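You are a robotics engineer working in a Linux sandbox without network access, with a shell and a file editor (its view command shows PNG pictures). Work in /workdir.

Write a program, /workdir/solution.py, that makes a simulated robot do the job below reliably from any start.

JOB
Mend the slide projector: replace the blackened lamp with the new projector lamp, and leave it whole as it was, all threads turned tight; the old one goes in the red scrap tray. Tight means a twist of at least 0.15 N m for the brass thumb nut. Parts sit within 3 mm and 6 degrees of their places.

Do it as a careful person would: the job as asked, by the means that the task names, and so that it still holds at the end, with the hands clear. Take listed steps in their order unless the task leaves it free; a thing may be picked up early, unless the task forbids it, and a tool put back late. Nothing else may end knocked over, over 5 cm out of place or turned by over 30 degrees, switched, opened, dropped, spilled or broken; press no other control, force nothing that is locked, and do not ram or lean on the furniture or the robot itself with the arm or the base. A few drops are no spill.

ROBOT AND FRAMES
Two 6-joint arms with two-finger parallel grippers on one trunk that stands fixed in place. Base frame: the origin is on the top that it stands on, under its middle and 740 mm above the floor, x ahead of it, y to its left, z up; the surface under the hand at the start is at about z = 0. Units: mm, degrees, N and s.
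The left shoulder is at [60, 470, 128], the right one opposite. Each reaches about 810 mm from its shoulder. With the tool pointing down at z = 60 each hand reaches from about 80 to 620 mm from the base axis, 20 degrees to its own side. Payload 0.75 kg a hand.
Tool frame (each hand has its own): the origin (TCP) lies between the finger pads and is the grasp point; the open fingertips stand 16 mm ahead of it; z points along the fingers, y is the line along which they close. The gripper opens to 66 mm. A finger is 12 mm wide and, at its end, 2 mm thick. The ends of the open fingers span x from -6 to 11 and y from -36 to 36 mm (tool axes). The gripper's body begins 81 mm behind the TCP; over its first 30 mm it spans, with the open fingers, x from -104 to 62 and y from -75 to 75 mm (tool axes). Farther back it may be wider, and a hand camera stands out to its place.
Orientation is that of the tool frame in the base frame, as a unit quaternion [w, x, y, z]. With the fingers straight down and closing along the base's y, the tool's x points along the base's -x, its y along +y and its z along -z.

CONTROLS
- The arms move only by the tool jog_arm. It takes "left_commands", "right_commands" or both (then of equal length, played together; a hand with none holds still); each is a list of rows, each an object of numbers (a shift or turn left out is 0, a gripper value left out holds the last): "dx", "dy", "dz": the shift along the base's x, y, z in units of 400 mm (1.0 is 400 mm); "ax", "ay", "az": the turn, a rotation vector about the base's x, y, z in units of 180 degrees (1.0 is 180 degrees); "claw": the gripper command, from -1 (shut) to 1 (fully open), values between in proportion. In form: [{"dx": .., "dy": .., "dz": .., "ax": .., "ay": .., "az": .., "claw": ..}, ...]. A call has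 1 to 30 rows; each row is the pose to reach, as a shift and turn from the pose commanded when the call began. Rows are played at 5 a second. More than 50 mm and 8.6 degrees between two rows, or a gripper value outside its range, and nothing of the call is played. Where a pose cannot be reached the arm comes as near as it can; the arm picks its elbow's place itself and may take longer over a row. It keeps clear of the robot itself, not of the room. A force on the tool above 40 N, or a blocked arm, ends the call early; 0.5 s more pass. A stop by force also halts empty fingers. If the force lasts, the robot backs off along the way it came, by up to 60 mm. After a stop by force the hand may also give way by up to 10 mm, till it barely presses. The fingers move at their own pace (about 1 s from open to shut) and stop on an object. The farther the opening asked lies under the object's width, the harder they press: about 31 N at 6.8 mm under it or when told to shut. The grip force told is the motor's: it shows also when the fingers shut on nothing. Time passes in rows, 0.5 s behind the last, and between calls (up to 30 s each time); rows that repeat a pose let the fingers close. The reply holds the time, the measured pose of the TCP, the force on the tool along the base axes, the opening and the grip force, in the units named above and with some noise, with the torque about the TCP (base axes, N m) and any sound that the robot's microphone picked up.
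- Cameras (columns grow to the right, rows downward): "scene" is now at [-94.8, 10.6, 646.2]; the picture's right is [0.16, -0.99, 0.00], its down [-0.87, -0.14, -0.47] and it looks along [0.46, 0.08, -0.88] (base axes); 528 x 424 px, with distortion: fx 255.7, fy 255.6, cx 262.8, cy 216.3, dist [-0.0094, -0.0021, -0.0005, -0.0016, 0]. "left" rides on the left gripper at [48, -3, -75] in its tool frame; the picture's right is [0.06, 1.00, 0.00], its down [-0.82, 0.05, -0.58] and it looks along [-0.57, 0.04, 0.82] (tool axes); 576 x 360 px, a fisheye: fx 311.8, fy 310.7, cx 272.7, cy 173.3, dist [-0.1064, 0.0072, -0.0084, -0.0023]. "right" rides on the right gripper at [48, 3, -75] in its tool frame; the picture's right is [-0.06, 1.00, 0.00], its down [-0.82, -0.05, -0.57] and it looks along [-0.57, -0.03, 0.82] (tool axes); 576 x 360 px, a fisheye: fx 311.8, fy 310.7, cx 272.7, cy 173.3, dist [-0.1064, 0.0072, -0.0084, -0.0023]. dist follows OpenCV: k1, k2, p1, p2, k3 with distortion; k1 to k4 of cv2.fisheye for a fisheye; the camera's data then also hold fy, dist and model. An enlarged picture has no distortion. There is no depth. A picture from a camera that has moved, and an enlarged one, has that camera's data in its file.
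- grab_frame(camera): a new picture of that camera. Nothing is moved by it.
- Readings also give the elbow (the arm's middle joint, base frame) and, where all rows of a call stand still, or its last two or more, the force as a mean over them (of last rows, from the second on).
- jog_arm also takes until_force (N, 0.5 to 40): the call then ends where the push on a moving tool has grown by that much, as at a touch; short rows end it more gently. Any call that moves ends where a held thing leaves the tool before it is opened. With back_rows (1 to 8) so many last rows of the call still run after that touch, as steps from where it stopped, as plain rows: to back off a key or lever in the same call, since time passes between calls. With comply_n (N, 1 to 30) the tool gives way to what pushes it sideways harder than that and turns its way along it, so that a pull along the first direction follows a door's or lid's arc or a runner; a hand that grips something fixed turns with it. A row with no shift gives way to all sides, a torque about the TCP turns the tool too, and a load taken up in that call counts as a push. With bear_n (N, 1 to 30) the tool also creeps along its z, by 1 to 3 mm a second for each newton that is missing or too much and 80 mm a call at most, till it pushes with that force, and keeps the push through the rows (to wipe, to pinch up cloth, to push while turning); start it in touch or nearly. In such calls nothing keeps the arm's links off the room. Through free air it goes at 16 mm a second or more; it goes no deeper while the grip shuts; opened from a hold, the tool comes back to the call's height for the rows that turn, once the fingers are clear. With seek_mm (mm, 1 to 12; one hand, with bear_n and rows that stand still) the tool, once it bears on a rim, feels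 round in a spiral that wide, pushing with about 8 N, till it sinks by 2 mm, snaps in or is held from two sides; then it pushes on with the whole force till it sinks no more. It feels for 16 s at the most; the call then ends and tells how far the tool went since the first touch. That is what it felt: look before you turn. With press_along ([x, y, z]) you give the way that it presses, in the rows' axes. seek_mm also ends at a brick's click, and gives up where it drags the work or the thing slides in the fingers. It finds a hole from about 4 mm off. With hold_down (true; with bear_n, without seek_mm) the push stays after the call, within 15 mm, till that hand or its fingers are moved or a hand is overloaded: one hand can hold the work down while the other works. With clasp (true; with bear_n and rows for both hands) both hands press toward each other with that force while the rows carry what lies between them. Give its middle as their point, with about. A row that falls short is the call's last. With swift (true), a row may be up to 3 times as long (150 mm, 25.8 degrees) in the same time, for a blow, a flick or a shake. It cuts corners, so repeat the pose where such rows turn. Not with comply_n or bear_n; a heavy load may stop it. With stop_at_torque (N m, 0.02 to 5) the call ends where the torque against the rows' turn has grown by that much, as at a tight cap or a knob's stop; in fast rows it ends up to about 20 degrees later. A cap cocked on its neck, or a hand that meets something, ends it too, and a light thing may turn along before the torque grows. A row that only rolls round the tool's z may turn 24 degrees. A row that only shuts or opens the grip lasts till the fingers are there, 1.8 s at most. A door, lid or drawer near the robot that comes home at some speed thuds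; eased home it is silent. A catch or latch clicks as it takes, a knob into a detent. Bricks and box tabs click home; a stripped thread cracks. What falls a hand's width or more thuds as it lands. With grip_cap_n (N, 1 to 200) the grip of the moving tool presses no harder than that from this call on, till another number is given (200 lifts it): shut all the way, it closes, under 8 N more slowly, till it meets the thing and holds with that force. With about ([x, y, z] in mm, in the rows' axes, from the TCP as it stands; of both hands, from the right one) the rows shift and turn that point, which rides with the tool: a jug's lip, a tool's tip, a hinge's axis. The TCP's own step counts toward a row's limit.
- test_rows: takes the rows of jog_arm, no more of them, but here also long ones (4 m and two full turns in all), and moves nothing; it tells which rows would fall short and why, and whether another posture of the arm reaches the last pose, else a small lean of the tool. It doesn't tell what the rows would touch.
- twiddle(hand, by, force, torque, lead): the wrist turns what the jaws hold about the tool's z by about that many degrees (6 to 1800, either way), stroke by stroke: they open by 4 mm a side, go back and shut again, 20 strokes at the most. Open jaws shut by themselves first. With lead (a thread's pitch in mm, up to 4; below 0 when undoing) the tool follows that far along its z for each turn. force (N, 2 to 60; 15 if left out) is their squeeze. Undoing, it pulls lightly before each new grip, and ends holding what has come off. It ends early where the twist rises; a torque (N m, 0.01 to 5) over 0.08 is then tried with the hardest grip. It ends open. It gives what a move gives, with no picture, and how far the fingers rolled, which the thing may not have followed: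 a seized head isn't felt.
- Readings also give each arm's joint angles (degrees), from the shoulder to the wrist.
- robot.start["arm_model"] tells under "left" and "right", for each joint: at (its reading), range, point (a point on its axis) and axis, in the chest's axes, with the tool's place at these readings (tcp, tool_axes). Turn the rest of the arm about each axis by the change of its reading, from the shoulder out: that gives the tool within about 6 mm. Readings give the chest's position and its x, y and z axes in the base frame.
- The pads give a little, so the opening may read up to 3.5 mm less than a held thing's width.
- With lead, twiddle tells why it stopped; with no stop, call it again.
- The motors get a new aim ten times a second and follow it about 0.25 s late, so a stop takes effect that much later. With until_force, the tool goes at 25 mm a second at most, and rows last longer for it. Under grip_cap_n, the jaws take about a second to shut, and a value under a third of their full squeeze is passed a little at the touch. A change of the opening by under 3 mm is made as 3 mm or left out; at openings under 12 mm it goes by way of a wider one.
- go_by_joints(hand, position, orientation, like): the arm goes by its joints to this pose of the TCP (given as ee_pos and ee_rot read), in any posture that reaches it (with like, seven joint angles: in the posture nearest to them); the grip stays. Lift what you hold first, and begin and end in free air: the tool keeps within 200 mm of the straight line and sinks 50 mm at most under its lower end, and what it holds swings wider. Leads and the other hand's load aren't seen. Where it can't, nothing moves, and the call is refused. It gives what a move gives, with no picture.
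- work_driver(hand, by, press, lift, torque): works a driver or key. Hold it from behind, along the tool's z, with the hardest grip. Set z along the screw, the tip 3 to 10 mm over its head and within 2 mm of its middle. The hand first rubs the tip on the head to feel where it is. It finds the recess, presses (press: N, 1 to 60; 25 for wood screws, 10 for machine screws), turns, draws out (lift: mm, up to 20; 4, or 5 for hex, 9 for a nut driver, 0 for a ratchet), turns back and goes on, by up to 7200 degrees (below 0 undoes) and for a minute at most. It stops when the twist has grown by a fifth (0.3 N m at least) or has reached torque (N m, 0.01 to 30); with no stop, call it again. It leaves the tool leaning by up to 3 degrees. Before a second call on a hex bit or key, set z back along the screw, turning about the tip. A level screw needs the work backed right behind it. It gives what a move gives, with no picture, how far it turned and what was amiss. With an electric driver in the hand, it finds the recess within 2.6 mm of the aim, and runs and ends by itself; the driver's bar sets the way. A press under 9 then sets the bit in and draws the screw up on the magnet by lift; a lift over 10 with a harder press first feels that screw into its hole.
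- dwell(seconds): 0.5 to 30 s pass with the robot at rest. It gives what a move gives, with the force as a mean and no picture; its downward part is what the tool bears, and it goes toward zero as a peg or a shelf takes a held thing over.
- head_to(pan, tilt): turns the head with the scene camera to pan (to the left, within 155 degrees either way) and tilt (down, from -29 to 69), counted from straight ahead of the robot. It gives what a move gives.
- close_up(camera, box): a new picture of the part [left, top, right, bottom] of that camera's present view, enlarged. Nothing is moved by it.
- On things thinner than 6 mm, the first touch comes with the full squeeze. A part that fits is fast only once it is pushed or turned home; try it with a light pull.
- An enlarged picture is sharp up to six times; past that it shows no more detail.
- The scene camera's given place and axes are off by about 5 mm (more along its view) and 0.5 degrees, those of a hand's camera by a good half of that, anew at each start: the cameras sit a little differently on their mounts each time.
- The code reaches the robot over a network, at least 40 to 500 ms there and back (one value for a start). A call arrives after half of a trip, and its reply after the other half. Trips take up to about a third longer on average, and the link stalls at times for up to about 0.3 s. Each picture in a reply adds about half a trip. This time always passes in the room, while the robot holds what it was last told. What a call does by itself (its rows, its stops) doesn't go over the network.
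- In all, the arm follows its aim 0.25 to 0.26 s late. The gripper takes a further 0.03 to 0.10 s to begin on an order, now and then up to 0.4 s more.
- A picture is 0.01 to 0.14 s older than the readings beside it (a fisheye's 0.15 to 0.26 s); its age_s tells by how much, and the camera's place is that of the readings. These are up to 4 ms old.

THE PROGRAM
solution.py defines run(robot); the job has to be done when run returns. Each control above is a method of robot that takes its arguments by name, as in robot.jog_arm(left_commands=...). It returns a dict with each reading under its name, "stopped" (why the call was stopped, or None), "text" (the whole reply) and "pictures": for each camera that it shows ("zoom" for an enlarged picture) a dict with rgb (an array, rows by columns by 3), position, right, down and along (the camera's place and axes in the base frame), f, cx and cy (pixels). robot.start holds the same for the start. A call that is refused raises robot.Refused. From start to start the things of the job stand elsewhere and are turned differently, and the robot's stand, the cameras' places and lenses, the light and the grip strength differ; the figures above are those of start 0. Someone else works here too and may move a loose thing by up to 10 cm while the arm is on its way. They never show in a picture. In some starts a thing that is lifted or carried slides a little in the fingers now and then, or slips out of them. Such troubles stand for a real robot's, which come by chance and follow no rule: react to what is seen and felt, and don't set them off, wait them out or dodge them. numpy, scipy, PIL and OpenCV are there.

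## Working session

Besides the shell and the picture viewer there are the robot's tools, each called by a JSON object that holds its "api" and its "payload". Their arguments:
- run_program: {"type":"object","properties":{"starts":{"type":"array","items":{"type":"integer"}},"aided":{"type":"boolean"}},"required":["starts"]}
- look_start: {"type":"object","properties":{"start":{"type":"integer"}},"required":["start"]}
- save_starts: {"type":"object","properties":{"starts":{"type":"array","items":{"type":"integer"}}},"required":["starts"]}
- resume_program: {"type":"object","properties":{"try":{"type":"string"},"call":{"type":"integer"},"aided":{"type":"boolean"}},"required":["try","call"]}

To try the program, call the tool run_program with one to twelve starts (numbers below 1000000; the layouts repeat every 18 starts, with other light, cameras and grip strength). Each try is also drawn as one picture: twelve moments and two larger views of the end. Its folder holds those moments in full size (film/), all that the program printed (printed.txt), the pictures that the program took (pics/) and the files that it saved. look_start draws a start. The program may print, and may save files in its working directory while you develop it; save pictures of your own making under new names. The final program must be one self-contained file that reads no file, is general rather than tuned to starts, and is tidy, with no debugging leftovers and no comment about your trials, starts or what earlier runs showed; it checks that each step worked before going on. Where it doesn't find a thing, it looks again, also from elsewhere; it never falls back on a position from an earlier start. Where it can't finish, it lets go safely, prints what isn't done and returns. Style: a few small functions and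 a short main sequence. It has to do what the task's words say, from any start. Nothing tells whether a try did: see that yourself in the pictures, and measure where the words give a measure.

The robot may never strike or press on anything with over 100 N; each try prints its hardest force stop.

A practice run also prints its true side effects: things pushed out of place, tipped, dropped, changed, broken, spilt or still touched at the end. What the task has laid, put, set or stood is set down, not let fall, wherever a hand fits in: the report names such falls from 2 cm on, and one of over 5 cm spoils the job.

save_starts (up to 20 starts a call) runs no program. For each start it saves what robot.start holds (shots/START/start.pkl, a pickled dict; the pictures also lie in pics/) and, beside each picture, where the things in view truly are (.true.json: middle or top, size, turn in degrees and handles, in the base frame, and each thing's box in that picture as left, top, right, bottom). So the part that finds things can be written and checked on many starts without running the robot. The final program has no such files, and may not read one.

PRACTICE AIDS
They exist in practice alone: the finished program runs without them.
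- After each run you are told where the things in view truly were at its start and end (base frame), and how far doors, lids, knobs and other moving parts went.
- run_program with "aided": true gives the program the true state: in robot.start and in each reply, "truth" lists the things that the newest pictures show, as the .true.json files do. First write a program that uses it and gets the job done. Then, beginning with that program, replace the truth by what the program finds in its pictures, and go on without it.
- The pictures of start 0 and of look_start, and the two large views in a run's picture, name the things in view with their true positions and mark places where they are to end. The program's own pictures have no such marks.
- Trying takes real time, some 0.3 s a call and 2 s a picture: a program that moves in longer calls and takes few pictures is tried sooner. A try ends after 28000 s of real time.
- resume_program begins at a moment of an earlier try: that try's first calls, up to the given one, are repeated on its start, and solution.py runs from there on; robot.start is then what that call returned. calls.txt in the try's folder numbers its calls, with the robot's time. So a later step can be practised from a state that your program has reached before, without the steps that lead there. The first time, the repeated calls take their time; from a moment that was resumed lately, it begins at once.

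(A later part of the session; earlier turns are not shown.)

```bash
cd /workdir && cat src/a_geom.py src/b_fit.py | grep -v '^$'
```

```text
"""Changes the lamp of a slide projector.
Things are found by their colours and measured by fitting their shapes to the edges in the pictures. Every look at
the projector also corrects what the arms read. Holds, parking places and ways are chosen by the room that they have.
The job itself is at the end of the file.
"""
from collections import namedtuple
from contextlib import suppress
from functools import cached_property, partial
from itertools import product
import numpy as np
import cv2
from scipy import ndimage
from scipy.spatial import ConvexHull
from scipy.spatial.transform import Rotation
UP = np.array([0., 0., 1.])
# ---------------------------------------------------------------- poses (4 x 4, mm and degrees)
def pose(p=(0, 0, 0), R=None):
    T = np.eye(4)
    T[:3, 3] = p
    if R is not None:
        T[:3, :3] = R
    return T
def rot(v):
    return cv2.Rodrigues(np.radians(np.asarray(v, float)))[0]
def rotvec(R):
    return Rotation.from_matrix(R[:3, :3]).as_rotvec(degrees=True)
def spin(axis, angle):
    """Turns about x, y or z (0, 1, 2), for one angle or many."""
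    i, j, a = (axis + 1) % 3, (axis + 2) % 3, np.radians(angle)
    T = np.zeros(np.shape(a) + (4, 4)) + np.eye(4)
    T[..., i, i], T[..., i, j], T[..., j, i], T[..., j, j] = np.cos(a), -np.sin(a), np.sin(a), np.cos(a)
    return T
def flat(x, y, z=0., yaw=0.):
    return pose((x, y, z)) @ spin(2, yaw)
def inv(T):
    return pose(-T[:3, :3].T @ T[:3, 3], T[:3, :3].T)
def apply(T, pts):
    """Points moved by one pose or by many."""
    shift = T[:3, 3] if T.ndim == 2 else T[:, None, :3, 3]
    return np.asarray(pts, float) @ np.swapaxes(T[..., :3, :3], -1, -2) + shift
def nudge(v):
    return pose(v[:3], rot(v[3:]))
def gap(A, B):
    """Shift and turn, along the base axes, that take pose A to pose B."""
    return np.r_[B[:3, 3] - A[:3, 3], rotvec(B[:3, :3] @ A[:3, :3].T)]
def moved(T, v):
    return pose(T[:3, 3] + v[:3], rot(v[3:]) @ T[:3, :3])
def raised(T, by):
    return pose(by * UP) @ T
def backed(T, by):
    return T @ pose(-by * UP)
def bearing(v):
    return np.degrees(np.arctan2(v[1], v[0]))
def wrap(a, period=360.):
    return (a + period / 2) % period - period / 2
def unit(v):
    v = np.asarray(v, float)
    return v / np.maximum(np.linalg.norm(v, axis=-1, keepdims=True), 1e-9)
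def norm(v):
    return float(np.linalg.norm(v))
# ---------------------------------------------------------------- pictures
class View:
    """A picture with its lens; T is the camera's pose."""
    def __init__(self, pic):
        self.rgb = np.asarray(pic['rgb'])
        self.h, self.w = self.rgb.shape[:2]
        axes = np.column_stack([pic['right'], pic['down'], pic['along']])
        self.T = pose(pic['position'], Rotation.from_matrix(axes).as_matrix())
        self.f = np.array([pic['f'], pic.get('fy', pic['f'])])
        self.c = np.array([pic['cx'], pic['cy']])
        self.dist = pic.get('dist')
        self.fisheye = pic.get('model') == 'fisheye'
    def pixels(self, q):
        """Pixels of points given in the camera's frame."""
        q = np.asarray(q, float)
        k = self.dist
        if self.fisheye:
            r = np.maximum(np.hypot(q[..., 0], q[..., 1]), 1e-9)
            a = np.arctan2(r, q[..., 2])
            b = np.minimum(a, 1.15) ** 2
            xy = q[..., :2] * (a * (1 + b * (k[0] + b * (k[1] + b * (k[2] + b * k[3])))) / r)[..., None]
        else:
            xy = q[..., :2] / np.maximum(q[..., 2:], 1.)
            if k is not None:
                x, y = xy[..., 0], xy[..., 1]
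                b = np.minimum(x * x + y * y, 3.)
                s = 1 + b * (k[0] + b * (k[1] + b * k[4]))
                xy = np.stack([x * s + 2 * k[2] * x * y + k[3] * (b + 2 * x * x),
                               y * s + k[2] * (b + 2 * y * y) + 2 * k[3] * x * y], -1)
        return xy * self.f + self.c
    def rays(self, uv):
        """Unit rays, in the camera's frame, through these pixels."""
        want = (np.asarray(uv, float) - self.c) / self.f
        xy = want.copy()
        for _ in range(12):
            if self.fisheye:
                a = np.maximum(np.linalg.norm(xy, axis=-1, keepdims=True), 1e-9)
                q = np.concatenate([xy / a * np.sin(a), np.cos(a)], -1)
            else:
                q = unit(np.concatenate([xy, np.ones_like(xy[..., :1])], -1))
            xy = xy + want - (self.pixels(q * 1000) - self.c) / self.f
        return q
    def inside(self, uv, margin=0):
        return ((uv[..., 0] >= margin) & (uv[..., 0] <= self.w - 1 - margin) &
                (uv[..., 1] >= margin) & (uv[..., 1] <= self.h - 1 - margin))
    @cached_property
    def tones(self):
        """The picture in tones that make edges in shade and in light about equally strong."""
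        rgb = cv2.GaussianBlur(self.rgb.astype(np.float32), (0, 0), 0.8)
        t = np.log(rgb + 0.25 * np.median(rgb) + 4)
        grey = t.mean(2, keepdims=True)
        return np.ascontiguousarray(grey + 1.6 * (t - grey))
    @cached_property
    def hues(self):
        """For each pixel log(red / green), log(blue / green) and log(green)."""
        t = np.log(cv2.GaussianBlur(self.rgb.astype(np.float32), (0, 0), 1.) + 4)
        return np.dstack([t[..., 0] - t[..., 1], t[..., 2] - t[..., 1], t[..., 1]])
# ---------------------------------------------------------------- shapes, and fitting them to pictures
class Solid:
    """A convex piece. Its sharp edges always show, its blunt ones only as an outline."""
    def __init__(self, pts, tint=None, sharp=40., hides=True, shows=True):
        self.pts = np.asarray(pts, float)
        self.tint, self.hides, self.shows = tint, hides, shows
        hull = ConvexHull(self.pts)
        self.planes = np.unique(hull.equations.round(5) + (0, 0, 0, 0.1), axis=0)
        face, corner = np.nonzero(hull.neighbors > np.arange(len(hull.neighbors))[:, None])
        sides = np.stack([hull.equations[face, :3], hull.equations[hull.neighbors[face, corner], :3]], 1)
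        ends = np.stack([hull.simplices[face, (corner + 1) % 3], hull.simplices[face, (corner + 2) % 3]], 1)
        bend = (sides[:, 0] * sides[:, 1]).sum(1)
        real = bend < 0.99999
        self.ends, self.sides = ends[real], sides[real]
        self.sharp = bend[real] < np.cos(np.radians(sharp))
        self.centre = (self.pts.max(0) + self.pts.min(0)) / 2
        self.radius = np.linalg.norm(self.pts - self.centre, axis=1).max()
    def edges(self, eye):
        facing = np.einsum('nsk,nk->ns', self.sides, eye - self.pts[self.ends[:, 0]]) > 0
        return self.ends[(facing[:, 0] != facing[:, 1]) | (self.sharp & facing[:, 0])]
    def span(self, eye, rays):
        """Where the rays enter and leave the piece, in units of their length."""
        slope = rays @ self.planes[:, :3].T
        with np.errstate(divide='ignore', invalid='ignore'):
            t = -(self.planes[:, :3] @ eye + self.planes[:, 3]) / np.where(slope == 0, 1e-12, slope)
        return np.where(slope < 0, t, -1e9).max(1), np.where(slope >= 0, t, 1e9).min(1)
class Mark:
    """A closed line on a surface that faces along `normal`: a hole's rim or a slot."""
    hides, shows, tint = False, True, None
    def __init__(self, pts, normal):
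        self.pts, self.normal = np.asarray(pts, float), np.asarray(normal, float)
        i = np.arange(len(self.pts))
        self.ends = np.stack([i, (i + 1) % len(self.pts)], 1)
    def edges(self, eye):
        return self.ends[unit(eye - self.pts[self.ends[:, 0]]) @ self.normal > 0.08]
def box(x, y, z, round_=0., **kw):
    corners = np.array([(a, b, c) for a in x for b in y for c in z], float)
    if not round_:
        return Solid(corners, **kw)
    out = np.sign(corners - corners.mean(0))
    ball = unit([(i, j, 3 - i - j) for i in range(4) for j in range(4 - i)])
    return Solid(((corners - round_ * out)[:, None] + round_ * out[:, None] * ball).reshape(-1, 3), **kw)
def ring(r, h, at=(0, 0), axis='z', n=32):
    a = np.arange(n) * 2 * np.pi / n
    u, v, w = at[0] + r * np.cos(a), at[1] + r * np.sin(a), np.full(n, float(h))
    return np.column_stack({'z': (u, v, w), 'x': (w, u, v), 'y': (u, w, v)}[axis])
def lathe(profile, at=(0, 0), axis='z', n=32, **kw):
    """A round piece from its (radius, height) pairs."""
    return Solid(np.vstack([ring(r, h, at, axis, n) for r, h in profile]), **kw)
def hidden(things, q):
    """Which of the points q lie behind a piece of things = [(pieces, pose)], all in the camera's frame."""
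    out = np.zeros(len(q), bool)
    far = np.linalg.norm(q, axis=1)
    for pieces, T in things:
        eye, rays = inv(T)[:3, 3], (q / far[:, None]) @ T[:3, :3]
        for s in pieces:
            if s.hides:
                to = s.centre - eye
                near = np.nonzero(~out & (to @ to - (rays @ to) ** 2 < s.radius ** 2))[0]
                if len(near):
                    enter, leave = s.span(eye, rays[near])
                    out[near[np.minimum(leave, far[near]) - np.maximum(enter, 0) > 0.8]] = True
    return out
def outline(view, things, used, step):
    """Points about `step` pixels apart on the visible edges of the used things.
    Rows: thing, piece, first corner, second corner, way between them, point (3), way ahead (3)."""
    rows = []
    for k in used:
        pieces, T = things[k]
        eye = inv(T)[:3, 3]
        for j, s in enumerate(pieces):
            ends = s.edges(eye) if s.shows else ()
            if not len(ends):
                continue
            a, b = s.pts[ends[:, 0]], s.pts[ends[:, 1]]
            qa, qb = apply(T, a), apply(T, b)
            size = np.linalg.norm(view.pixels(qa) - view.pixels(qb), axis=1)
            size = np.where((qa[:, 2] > 8) & (qb[:, 2] > 8), np.minimum(size, 2000), 0)
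            total = np.cumsum(size)
            at = np.arange(step / 2, total[-1], step)
            e = np.searchsorted(total, at)
            t = (1 - (total[e] - at) / size[e])[:, None]
            rows.append(np.column_stack([np.full(len(e), k), np.full(len(e), j), ends[e], t,
                                         a[e] + t * (b[e] - a[e]), unit(b[e] - a[e])]))
    rows = np.vstack(rows) if rows else np.zeros((0, 11))
    q = placed(rows, [T for _, T in things])
    keep = view.inside(view.pixels(q), 3) & (q[:, 2] > 0.42 * np.linalg.norm(q, axis=1))
    rows, q = rows[keep], q[keep]
    return rows[~hidden(things, q)]
def placed(rows, poses, ahead=0.):
    """The points of an outline, for these poses of the things."""
    T = np.asarray(poses)[rows[:, 0].astype(int)]
    return np.einsum('nij,nj->ni', T[:, :3, :3], rows[:, 5:8] + ahead * rows[:, 8:11]) + T[:, :3, 3]
def across(view, rows, poses, reach):
    """Pixels and normals of outline points, and the strength of edges up to `reach` pixels to both sides."""
    uv = view.pixels(placed(rows, poses))
    along = unit(view.pixels(placed(rows, poses, 0.2)) - uv)
    normal = along[:, ::-1] * (1, -1)
    s = np.arange(-reach - 2, reach + 3)
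    total = 0
    for side in (-2, -1, 0, 1, 2):
        at = (uv + side * along)[:, None] + s[None, :, None] * normal[:, None]
        total = total + cv2.remap(view.tones, at.astype(np.float32), None, cv2.INTER_LINEAR,
                                  borderMode=cv2.BORDER_REPLICATE) / 5
    return uv, normal, np.linalg.norm(total[:, 2:] - total[:, :-2], axis=2) / 2
EDGE = 0.022        # strength from which a change of tone counts as an edge
def match(view, rows, poses, spread):
    """For each outline point the likeliest edge: its pixel, the normal and a weight."""
    reach = int(2.5 * spread + 2)
    uv, normal, g = across(view, rows, poses, reach)
    mid = g[:, 1:-1]
    s = np.arange(-reach, reach + 1)
    clear = mid ** 2 / (mid ** 2 + (2 * EDGE) ** 2)
    peak = (mid >= g[:, :-2]) & (mid > g[:, 2:]) & (mid > EDGE / 2)
    score = np.where(peak, clear, 0) * np.exp(-0.5 * (s / spread) ** 2)
    best, i = score.argmax(1), np.arange(len(uv))
    lo, top, hi = g[i, best], g[i, best + 1], g[i, best + 2]
    off = s[best] + np.clip(0.5 * (hi - lo) / np.maximum(2 * top - lo - hi, 1e-9), -0.5, 0.5)
    return uv + off[:, None] * normal, normal, np.where(score[i, best] > 0, clear[i, best], 0)
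class Fit:
    """Moves the things in a view till their edges lie on the picture's edges.
    scene(x) gives the things as [(pieces, pose in the camera's frame)]; x starts as given and is drawn toward 0 with
    the given spread; `used` tells which things count, the others only hide; steps: each round's reach in pixels."""
    def __init__(self, view, scene, spread, used, x, steps):
        prior = np.diag(np.asarray(spread, float) ** -2.)
        self.view, self.scene, self.x, info = view, scene, np.array(x, float), 0
        for px in steps:
            self.rows = outline(view, scene(self.x), used, 10 if px > 3 else 5)
            if len(self.rows) < 6:
                self.off = self.weight = self.thing = np.zeros(0)
                break
            self.found, self.normal, self.weight = match(view, self.rows, [T for _, T in scene(self.x)], px)
            self.thing, start, off = self.rows[:, 0], self.x, self.misses(self.x)
            J = np.column_stack([(self.misses(start + d) - off) / 0.01 for d in 0.01 * np.eye(len(start))])
            for _ in range(4):
                self.off = off + J @ (self.x - start)
                w = self.weight / (1 + (self.off / (0.5 * px)) ** 2) / (4 * max(px / 1.5, 1))
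                info = J.T @ (J * w[:, None])
                self.x = self.x - np.linalg.solve(info + prior, J.T @ (w * self.off) + prior @ self.x)
        self.cov = np.linalg.inv(info + prior)
    def misses(self, x):
        uv = self.view.pixels(placed(self.rows, [T for _, T in self.scene(x)]))
        return ((uv - self.found) * self.normal).sum(1)
    def share(self, thing=None, px=1.2):
        """The part of the outline (of that thing) that lies on an edge; a short outline counts less."""
        of = self.thing == thing if thing is not None else self.thing >= 0
        return float(np.sum((np.abs(self.off[of]) < px) & (self.weight[of] > 0.15)) / max(of.sum(), 30))
def shifts(view, things, used, reach, most=4):
    """The turns of the camera (about its own x and y) that best slide the outline onto edges."""
    rows = outline(view, things, used, 8)
    if len(rows) < 6:
        return [np.zeros(3)]
    uv, normal, _ = across(view, rows, [T for _, T in things], 1)
    gx, gy = (cv2.Sobel(view.tones, cv2.CV_32F, i, 1 - i) / 8 for i in (1, 0))
    way = np.round(np.arctan2(normal[:, 1], normal[:, 0]) / np.pi * 8).astype(int) % 8
    score = np.zeros((2 * reach + 1,) * 2, np.float32)
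    for k in set(way):
        c, s = np.cos(k * np.pi / 8), np.sin(k * np.pi / 8)
        g = np.maximum(((c * gx + s * gy) ** 2 - 3 * (c * gy - s * gx) ** 2).sum(2), 0).astype(np.float32)
        g = np.pad(cv2.GaussianBlur(cv2.dilate(g / (g + 4 * EDGE ** 2), np.ones((3, 3))), (0, 0), 2.5), reach)
        for u, v in uv[way == k].round().astype(int):
            score += g[v:v + 2 * reach + 1, u:u + 2 * reach + 1]
    v, u = np.nonzero(score >= cv2.dilate(score, np.ones((11, 11))))
    best = np.argsort(-score[v, u])[:most]
    a, b = view.rays(uv.mean(0) + np.column_stack([u[best], v[best]]) - reach), view.rays(uv.mean(0))
    return list(np.degrees(np.cross(a, b)))
def first_guesses(spread, slid):
    """Where fits start: as things are thought to be; then, if slid(x, most) is given, slid onto edges and scattered."""
    yield np.zeros(len(spread))
    if slid:
        yield from slid(np.zeros(len(spread)), 2)
        for x in np.random.default_rng(0).normal(size=(10, len(spread))):
            yield from slid(x * spread * (np.arange(len(x)) < 12), 1)
# ---------------------------------------------------------------- colours, and finding things by them
# Tints are log(red / green) and log(blue / green), counted from the table's in the same camera.
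TINTS = {'teal': (-0.15, 0.08), 'brass': (0.27, -0.7), 'red': (0.75, 0.), 'blue': (-0.24, 0.55),
         'wood': (0.25, -0.15), 'copper': (0.5, -0.4), 'steel': (0.06, 0.17), 'dark': None}
def table_hue(view):
    """The commonest colour of what lies in front of the robot."""
    spots = np.mgrid[0:450:8, -400:400:8, 0:1].reshape(3, -1).T
    q = apply(inv(view.T), spots)
    uv = view.pixels(q).round().astype(int)
    uv = uv[view.inside(uv) & (q[:, 2] > 50)]
    seen = view.hues[uv[:, 1], uv[:, 0]]
    seen = seen[seen[:, 2] > np.percentile(seen[:, 2], 80) - 0.6]
    hue = np.median(seen, 0)
    for reach in (0.12, 0.08, 0.05, 0.05):
        hue = np.median(seen[np.linalg.norm(seen[:, :2] - hue[:2], axis=1) < reach], 0)
    return hue
def tinted(view, table, tint):
    """For each pixel, from 0 to 1, how well it shows this tint."""
    off = view.hues - table.astype(np.float32)
    light = np.clip(2.5 * off[..., 2] + 2.6, 0, 1)
    if tint == 'dark':
        return 1 - np.clip(2.5 * off[..., 2] + 1.7, 0, 1)
    if tint == 'table':
        return light * np.exp(-0.5 * ((off[..., :2] ** 2).sum(2) / 0.04 ** 2 + (np.maximum(off[..., 2], 0) / 0.2) ** 2))
    want = np.float32(TINTS[tint])
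    much = np.clip(off[..., :2] @ want / (want @ want), 0.7, 1.7)
    near = np.exp(-0.5 * ((off[..., :2] - much[..., None] * want) ** 2).sum(2) / (0.02 + 0.2 * norm(want)) ** 2)
    return near * light if tint == 'steel' else near
def paint(view, scene, value=lambda piece: 1):
    """A picture of scene = [(pieces, pose in the camera's frame)], each piece with its value."""
    out = np.zeros((view.h, view.w), np.uint8)
    pieces = [(s, apply(T, s.pts)) for some, T in scene for s in some if isinstance(s, Solid)]
    for s, q in sorted(pieces, key=lambda p: -np.linalg.norm(p[1], axis=1).mean()):
        if q[:, 2].max() > 20:
            uv = np.clip(view.pixels(q), -4000, 4000).round().astype(np.int32)
            cv2.fillConvexPoly(out, cv2.convexHull(uv), value(s))
    return out
def on_level(view, uv, z):
    """Where the ray through a pixel is at this height."""
    ray = view.T[:3, :3] @ view.rays(np.asarray(uv, float))
    return view.T[:3, 3] + ray * (z - view.T[2, 3]) / min(ray[2], -0.05)
def guesses(view, thing, parts, others, likely):
    """Poses of a thing on the table (with its parts, [(pieces, pose on it)]) that suit the colours, best first.
    others: what else is known to be in the picture; likely(point) tells where the thing may be."""
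    values, table, eye = {tint: i + 1 for i, tint in enumerate(TINTS)}, table_hue(view), inv(view.T)
    covered = cv2.dilate(paint(view, others), np.ones((3, 3))) > 0
    maps = {values[tint]: np.where(covered, 0, 2 * tinted(view, table, tint) ** 0.5 - 1).astype(np.float32)
            for tint in {s.tint for some, _ in parts for s in some if s.tint}}
    _, _, stats, centres = cv2.connectedComponentsWithStats(np.uint8(maps[values[thing.tint]] > 0.3))
    blobs = [centres[i] for i in np.argsort(-stats[:, 4]) if i and stats[i, 4] > 5]
    rated = []
    for rest in thing.rests:
        height, period = apply(rest, thing.centre)[2], thing.period if rest[2, 2] ** 2 > 0.5 else 360
        seeds = [p for p in (on_level(view, uv, height) for uv in blobs[:60]) if likely(p)]
        for seed, yaw in product(seeds[:5], np.arange(0, max(period, 1), 12)):
            T = thing.resting(seed, yaw, rest)
            drawn = paint(view, [(some, eye @ T @ at) for some, at in parts], lambda s: values.get(s.tint, 99))
            cover, shift = slide(drawn, maps)
            rated.append((cover, pose(on_level(view, view.pixels(apply(eye, seed)) + shift, seed[2]) - seed) @ T))
    distinct = []
    for cover, T in sorted(rated, key=lambda g: -g[0]):
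        apart = all(norm(gap(T, other) * np.repeat((1, 0.8), 3)) > 30 for other in distinct)
        if len(distinct) < 4 and cover > 0.05 and apart and likely(apply(T, thing.centre)):
            distinct.append(T)
    return distinct
def slide(drawn, maps):
    """How well, from -1 to 1, a drawing's values can be laid on their maps, and the shift that does it."""
    x, y, w, h = cv2.boundingRect(drawn)
    if w * h < 9 or w * h > drawn.size * 0.9:
        return -1., np.zeros(2)
    r, total, weight = int(0.5 * max(w, h)) + 2, 0, 0
    for value, m in maps.items():
        mask = np.float32(drawn[y:y + h, x:x + w] == value)
        if mask.any():
            window = cv2.getRectSubPix(m, (w + 2 * r, h + 2 * r), (x + (w - 1) / 2, y + (h - 1) / 2))
            total = total + cv2.matchTemplate(window, mask, cv2.TM_CCORR) / mask.sum() ** 0.7
            weight += mask.sum() ** 0.3
    if not weight:
        return -1., np.zeros(2)
    _, best, _, at = cv2.minMaxLoc(total)
    return best / weight, np.array(at, float) - r
```

```bash
cd /workdir && cat src/c_kin.py src/d_shapes.py | grep -v '^$'
```

```text
# ---------------------------------------------------------------- the arms' geometry
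class Chain:
    """An arm's six joints: waist, shoulder, elbow, and a wrist whose three axes meet in a point."""
    def __init__(self, start, side):
        m = start['arm_model'][side]
        self.real = [0, 1, 3, 4, 5, 6]
        at, self.range, point = (np.array(m[k])[self.real] for k in ('at', 'range', 'point'))
        self.sense = np.where([1, 0, 0, 1, 0, 1], -np.sign(m['axis'][0][2]), 1)     # the right arm counts mirrored
        upper = point[2] - point[1]
        self.shoulder = point[1] + (0, 0, round(start['chest position'][2]))
        self.upper, self.fore, self.hand = norm(upper), norm(point[4] - point[2]), norm(m['tcp'] - point[4])
        self.lean = np.degrees(np.arctan2(norm(upper[:2]), upper[2])) * np.sign(upper[0]) - at[1]
    def links(self, q):
        """The tool's pose and the frames of upper arm and forearm; q may hold many sets of angles."""
        waist = spin(2, -q[..., 0])
        upper, fore = waist @ spin(1, q[..., 1] + self.lean), waist @ spin(1, q[..., 1] + q[..., 2])
        upper[..., :3, 3] = self.shoulder
        fore[..., :3, 3] = self.shoulder + self.upper * upper[..., :3, 2]
        wrist = spin(2, -q[..., 3]) @ spin(1, q[..., 4]) @ spin(2, -q[..., 5])
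        return fore @ pose(self.fore * UP) @ wrist @ pose(self.hand * UP), upper, fore
    def tool(self, q):
        return self.links(q)[0]
    def rises(self, q):
        """How far the tool rises for a degree of each joint: the lever of its weight."""
        z = self.tool(q[..., None, :] + 0.1 * np.eye(7)[:, 1:])[..., 2, 3]
        return (z[..., 1:] - z[..., :1]) / 0.1
    def postures(self, goal):
        """The joint angles, elbow up, that put the tool at goal: none, one or two sets."""
        out = goal[:3, 3] - self.hand * goal[:3, 2] - self.shoulder
        far = norm(out)
        if not 150 < far < self.upper + self.fore:
            return []
        waist, slope = np.degrees([np.arctan2(out[1], out[0]), np.arccos(out[2] / far)])
        up, down = (np.degrees(np.arccos((a * a + far * far - b * b) / (2 * a * far)))
                    for a, b in ((self.upper, self.fore), (self.fore, self.upper)))
        M = (spin(2, waist) @ spin(1, slope + down)).T @ goal
        a, c = np.degrees([np.arctan2(M[1, 2], M[0, 2]), np.arctan2(M[2, 1], -M[2, 0])])
        b = np.degrees(np.arccos(np.clip(M[2, 2], -1, 1)))
        sets = [np.r_[-waist, slope - up - self.lean, up + down + self.lean, wrap(np.array(w))]
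                for w in ((-a, b, -c), (180 - a, -b, 180 - c))]
        return [q for q in sets if np.all((q >= self.range[:, 0]) & (q <= self.range[:, 1]))]
    def solve(self, goal, near):
        return min(self.postures(goal), key=lambda q: norm(q - near), default=None)
    def near(self, goal, q):
        """The joint angles for a pose close to that of q."""
        at = self.tool(q)
        J = np.array([gap(at, T) for T in self.tool(q + 0.1 * np.eye(6))]).T / 0.1
        for _ in range(2):
            q = q + np.linalg.solve(J.T @ J + 0.003 * np.eye(6), J.T @ gap(self.tool(q), goal))
        return q
# ---------------------------------------------------------------- the things
# The projector's frame has its origin on the table under the lamp, with x toward the lens.
# Every other thing has its origin in the middle of its underside.
Hold = namedtuple('Hold', 'T width')        # the tool's pose in a thing's frame, and what the jaws then span
DOWN = np.diag([-1., 1, -1, 1])             # a tool that points down
TIPS = np.array([2.5, 0, 15.8])             # the middle between the fingertips
class Shape:
    """Pieces to be seen, and boxes (low corner, high corner) to keep clear of."""
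    def __init__(self, pieces, boxes=None):
        self.pieces = pieces
        self.boxes = np.array(boxes or bounds(pieces), float)
        self.skin = np.vstack([skin(*b) for b in self.boxes])
        low, high = self.skin.min(0), self.skin.max(0)
        self.centre, self.size = (low + high) / 2, high - low
    def distance(self, pts):
        """How far the points are from its boxes; below 0 inside them."""
        far = np.linalg.norm(np.maximum(np.abs(pts - self.centre) - self.size / 2, 0), axis=1)
        near = pts[far < 40, None]
        out = np.maximum(self.boxes[:, 0] - near, near - self.boxes[:, 1])
        far[far < 40] = (np.linalg.norm(np.maximum(out, 0), axis=2) + np.minimum(out.max(2), 0)).min(1)
        return far
class Thing(Shape):
    """T is its pose on what it is `on`: an arm, the projector, or None for the table.
    period: the turn after which it looks the same (0 if round); rests: how it can lie about;
    seat: its place on the projector; mouths: heights over the seat at which it meets something that it must fit;
    holds, side_holds: how to take it as it stands and as it lies; odd_holds: how else, if it lies awkwardly;
    squeeze: the grip on it, in N; weight: how far it makes the arm sag."""
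    def __init__(self, name, pieces, tint, period, rests=(np.eye(4),), boxes=None,
                 seat=None, mouths=(), holds=(), side_holds=(), odd_holds=(), squeeze=20, weight=0.):
        super().__init__(pieces, boxes)
        self.name, self.tint, self.period, self.rests = name, tint, period, rests
        self.seat, self.mouths, self.squeeze, self.weight = seat, mouths, squeeze, weight
        self.holds, self.side_holds, self.odd_holds = holds, side_holds, odd_holds
        self.corners = np.vstack([s.pts for s in pieces])
        self.on, self.T, self.lost = None, None, False
    def now(self):
        return self.T if self.on is None else self.on.now() @ self.T
    def put_at(self, T, on):
        self.on, self.T = on, T if on is None else inv(on.now()) @ T
    def middle(self):
        return apply(self.now(), self.centre)
    def resting(self, place, yaw, rest):
        """Its pose on the table with its middle over that place."""
        return flat(*place[:2], 0, yaw) @ pose(-apply(rest, self.centre) * (1, 1, 0)) @ rest
    def settled(self, T):
        """How it comes to lie if it is let go on the table in that pose."""
        rest = min(self.rests, key=lambda r: abs(r[2, 2] - T[2, 2]))
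        axis = 0 if rest[2, 2] > 0.5 else 2
        return T if T[2, 2] > 0.95 else self.resting(apply(T, self.centre), bearing(T[:, axis]), rest)
    def upright(self):
        return self.now()[2, 2] > 0.8
def bounds(pieces):
    return [(s.pts.min(0), s.pts.max(0)) for s in pieces if isinstance(s, Solid)]
def skin(low, high, step=16):
    """Points on a box."""
    ticks = [np.linspace(a, b, int((b - a) / step) + 2) for a, b in zip(low, high)]
    grid = np.stack(np.meshgrid(*ticks), -1).reshape(-1, 3)
    return grid[(np.isclose(grid, low) | np.isclose(grid, high)).any(1)]
def blocks(*spans, around=()):
    """A shape made of boxes, with more of them around it that are only to be kept clear of."""
    pieces = [box(*s) for s in spans]
    return Shape(pieces, [*bounds(pieces), *around])
def from_above(depth, width, yaws, tilts=(0,), tips=TIPS):
    """Holds with the fingertips down to this height of the thing."""
    return [Hold(flat(0, 0, depth + abs(tilt) / 12, yaw) @ DOWN @ spin(1, tilt) @ pose(-tips), width)
            for tilt in tilts for yaw in yaws]
def from_side(places, past, tilts):
    """Holds across a round thing at (height, width), the fingertips so far past its axis, tilted toward its top."""
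    return [Hold(flat(0, 0, height) @ spin(1, 90 + tilt) @ spin(2, flip) @ pose(p * UP - TIPS), width)
            for p in past for height, width in places for tilt in tilts for flip in (180, 0)]
def under_edge(half, yaws):
    """Slanting holds on an upturned plate, with a finger under the edge that is `half` from its middle."""
    return [Hold(spin(2, yaw) @ pose((20 - half, 0, 3)) @ spin(1, 50) @ spin(2, flip) @ pose(-TIPS), 11)
            for yaw in yaws for flip in (90, -90)]
def tipped(angle, height):
    return pose(height * UP) @ spin(1, angle)
def rounded(x, y, r, z):
    """Points round a rectangle with round corners."""
    corners = np.repeat([(1, 1, 0), (-1, 1, 0), (-1, -1, 0), (1, -1, 0)], 4, 0)
    return corners * (x - r, y - r, 0) + ring(r, z, n=16)
def make_projector():
    body = [box((-58.8, 190.8), (-58.8, 58.8), (0, 34), 4, tint='dark'), box((59, 72), (-45, 45), (30, 125), 2.5),
            box((72, 116), (-36, 36), (26, 120), 7.7, tint='teal'), box((62.2, 68), (-74.8, 74.8), (64, 111.7))]
    lens = [lathe([(27, 110), (27, 146.2)], (0, 84), 'x', tint='teal'), lathe([(24, 140), (24, 168)], (0, 84), 'x'),
            lathe([(25, 167), (25, 186)], (0, 84), 'x', tint='dark')]
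    posts = [lathe(profile, (0, y), n=16) for y in (-38, 38)
             for profile in ([(5.5, 34), (5.5, 139)], [(2.9, 139), (2.9, 173.5), (2.3, 174.4)])]
    socket = [lathe([(19, 34), (19, 46)]), Mark(ring(6.3, 44), UP)]
    return Thing('projector', body + lens + posts + socket, 'teal', 360)
def make_nut(y):
    pieces = [lathe([(11.7, 19.5), (11.7, 31)], tint='brass'), lathe([(6.5, 0), (6.5, 19.6)], tint='brass')]
    return Thing('thumb nut', pieces, 'brass', 0, (np.eye(4), tipped(180, 31), tipped(75, 6.5), tipped(90, 11.7)),
                 seat=flat(0, y, 162), mouths=(12.4,), holds=from_above(13, 23.4, (0, 90, 180, 270), tips=TIPS * UP),
                 side_holds=from_side([(26, 23.4)], (5,), (43,)),
                 odd_holds=from_side([(25, 23.4)], (5,), (0, 20, -20, 43)) + from_side([(9, 13)], (4,), (-43,)))
def make_hood():
    pieces = [box((-47, 47), (-53, 53), (0, 128), tint='teal'),
              box((-28, 28), (-12, 12), (127, 145.3), 3, tint='dark')]
    tilts = (0, -12, 12, -22, 22, -32, 32)
    return Thing('hood', pieces, 'teal', 180, seat=flat(0, 0, 34), mouths=(107, 15), squeeze=200, weight=1.,
                 holds=from_above(129, 24, (0, 180), tilts) + from_above(129, 56, (90, 270), tilts[1:]),
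                 odd_holds=from_above(129, 24, (0, 180), (-40, 40)) + from_above(129, 56, (90, 270), (-40, 40)))
def make_baffle():
    slots = [Mark([(-30, y - 0.9, 1.5), (30, y - 0.9, 1.5), (30, y + 0.9, 1.5), (-30, y + 0.9, 1.5)], UP)
             for y in (-26, -20, -14, 14, 20, 26)]
    holes = [Mark(ring(3.7, 0, (0, y)), -UP) for y in (-38, 38)]
    pieces = [box((-41, 41), (-47, 47), (0, 1.5), tint='copper'), box((-18, 18), (-6, 6), (0, 17), 2)]
    return Thing('heat baffle', pieces + slots + holes, 'copper', 180, (np.eye(4), tipped(180, 17)),
                 seat=flat(0, 0, 139), mouths=(35.4, 23), squeeze=200,
                 holds=from_above(2.7, 12, (0, 180), (0, -12, 12)),
                 side_holds=under_edge(41, (0, 180)) + under_edge(47, (90, 270)),
                 odd_holds=from_above(2.7, 12, (0, 180), (-6, 6, -40, 40)) +
                 from_above(2.7, 36, (90, 270), (0, -12, 12, -40, 40)))
def make_chimney():
    pieces = [lathe([(23, 0), (23, 26.3)]), Mark(ring(20, 26.3), UP),
              lathe([(22.3, 26.5), (22.3, 73)], hides=False, shows=False),
              lathe([(22.9, 73), (22.9, 96.5), (22.5, 100.5)], sharp=50), Mark(ring(5.8, 100.5), UP),
              lathe([(22, 99), (22, 100)], tint='steel', shows=False)]
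    return Thing('chimney', pieces, 'steel', 0, (np.eye(4), tipped(180, 100.5), tipped(90, 23)),
                 seat=flat(0, 0, 34), mouths=(84, 12), holds=from_above(80, 45.5, (70, 110, 250, 290), (0, -12, 12)),
                 side_holds=from_side([(66, 45)], (8,), (45, 38)),
                 odd_holds=from_side([(60, 45)], (8,), (45, 0, 20)) + from_side([(36, 45)], (8,), (-45, -20)))
def make_lamp(name, dome):
    pieces = [lathe([(3.9, 0), (5.9, 2.8), (5.9, 11.5)], n=16), lathe([(14.4, 11.5), (14.4, 27.7)], tint='brass'),
              lathe([(14.4, 27.7), (16, 32), (16, 73)], hides=dome == 'dark'),
              lathe([(16, 73), (15.2, 80), (10.8, 85), (1, 87.5)], tint=dome)]
    return Thing(name, pieces, 'brass' if dome == 'dark' else dome, 0, (tipped(90, 18),),
                 seat=flat(0, 0, 35), mouths=(11,), squeeze=28, holds=from_above(65, 32, (70, 110, 250, 290)),
                 side_holds=from_side([(38, 32), (20, 28.8), (45, 32)], (8, 4), (0, -20, 20)),
                 odd_holds=from_side([(56, 32), (67, 32)], (8, 4), (0, -20, 20)) +
                 from_side([(38, 32), (20, 28.8), (67, 32)], (6,), (-35, 35, -50, 50)))
def make_tray():
    pieces = [Solid(np.vstack([rounded(64, 49, 9, 0), rounded(65, 50, 9, 29.5)]), 'red', sharp=100, hides=False),
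              Mark(rounded(62, 47, 6, 30), UP)]
    walls = [((-65, -50, 0), (-62, 50, 30)), ((62, -50, 0), (65, 50, 30)),
             ((-65, -50, 0), (65, -47, 30)), ((-65, 47, 0), (65, 50, 30))]
    return Thing('scrap tray', pieces, 'red', 180, boxes=walls + [((-65, -50, 0), (65, 50, 3))])
def make_board():
    pieces = [box((-55, 55), (-45, 45), (0, 7.6), tint='wood'), box((-15, 15), (-7, 23), (7.6, 20.8), tint='wood'),
              Mark(ring(6.7, 20.8, (0, 8)), UP)]
    return Thing('lamp board', pieces, 'wood', 360)
# ---------------------------------------------------------------- the robot's own shape
def make_finger(side):
    """A finger in the tool's frame, with the jaws shut. It is drawn a little too thick, to hide its own edges."""
    z = np.r_[np.linspace(15.8, -50, 9), -78]
    x0, x1, y0, y1 = (np.interp(-z, (-15.8, 50), ends) for ends in ((-0.9, -24.7), (8.7, 24.1), (0, 6.5), (1.8, 23.1)))
    corners = np.array([[(x, side * y, h) for x in (a, b) for y in (c, d)] for a, b, c, d, h in zip(x0, x1, y0, y1, z)])
    thick = np.vstack([corners[[0, -2, -1]].reshape(-1, 3) + d for d in product((-1, 1), (-0.8, 0.8), (0.6,))])
    finger = Shape([Solid(thick)], [(corners[i:i + 2].min((0, 1)), corners[i:i + 2].max((0, 1))) for i in range(9)])
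    finger.skin = np.vstack([corners, (corners[:, :2] + corners[:, 2:]).repeat(2, 1) / 2]).reshape(-1, 3)
    finger.exact = [Solid(corners[[0, -2]].reshape(-1, 3), sharp=100)]
    return finger
FINGERS = {side: make_finger(side) for side in (-1, 1)}
HAND = blocks(((-22, 24), (-75, 75), (-112, -78)), ((-28, 28), (-32, 32), (-230, -105)),
              ((-106, -20), (-24, 24), (-142, -92)), ((20, 62), (-10, 10), (-100, -70)))
FOREARM = blocks(((-35, 35), (-35, 35), (-30, 320)))
UPPER_ARM = blocks(((-40, 40), (-35, 35), (165, 330)))
POLE = Shape([Solid([(x - z * 0.3, y, z) for x, y, z in product((-26, 26), (-26, 26), (0, 520))]),
              box((-48, 48), (-48, 48), (0, 20))],
             [((-48, -48, 0), (48, 48, 20))] +
             [((-50 - z * 0.3, -26, z), (26 - z * 0.3, 26, z + 80)) for z in range(0, 640, 80)])
FOOT = blocks(((-105, 105), (-45, 45), (-128, -103)), ((-75, 75), (-100, 100), (-128, -103)),
              ((-60, 60), (-60, 60), (-128, 60)), ((-210, -50), (-50, 50), (-128, -45)),
              around=[((-76, -76, -128), (76, 76, 62)), ((-100, -100, -128), (100, 100, -30))])
```

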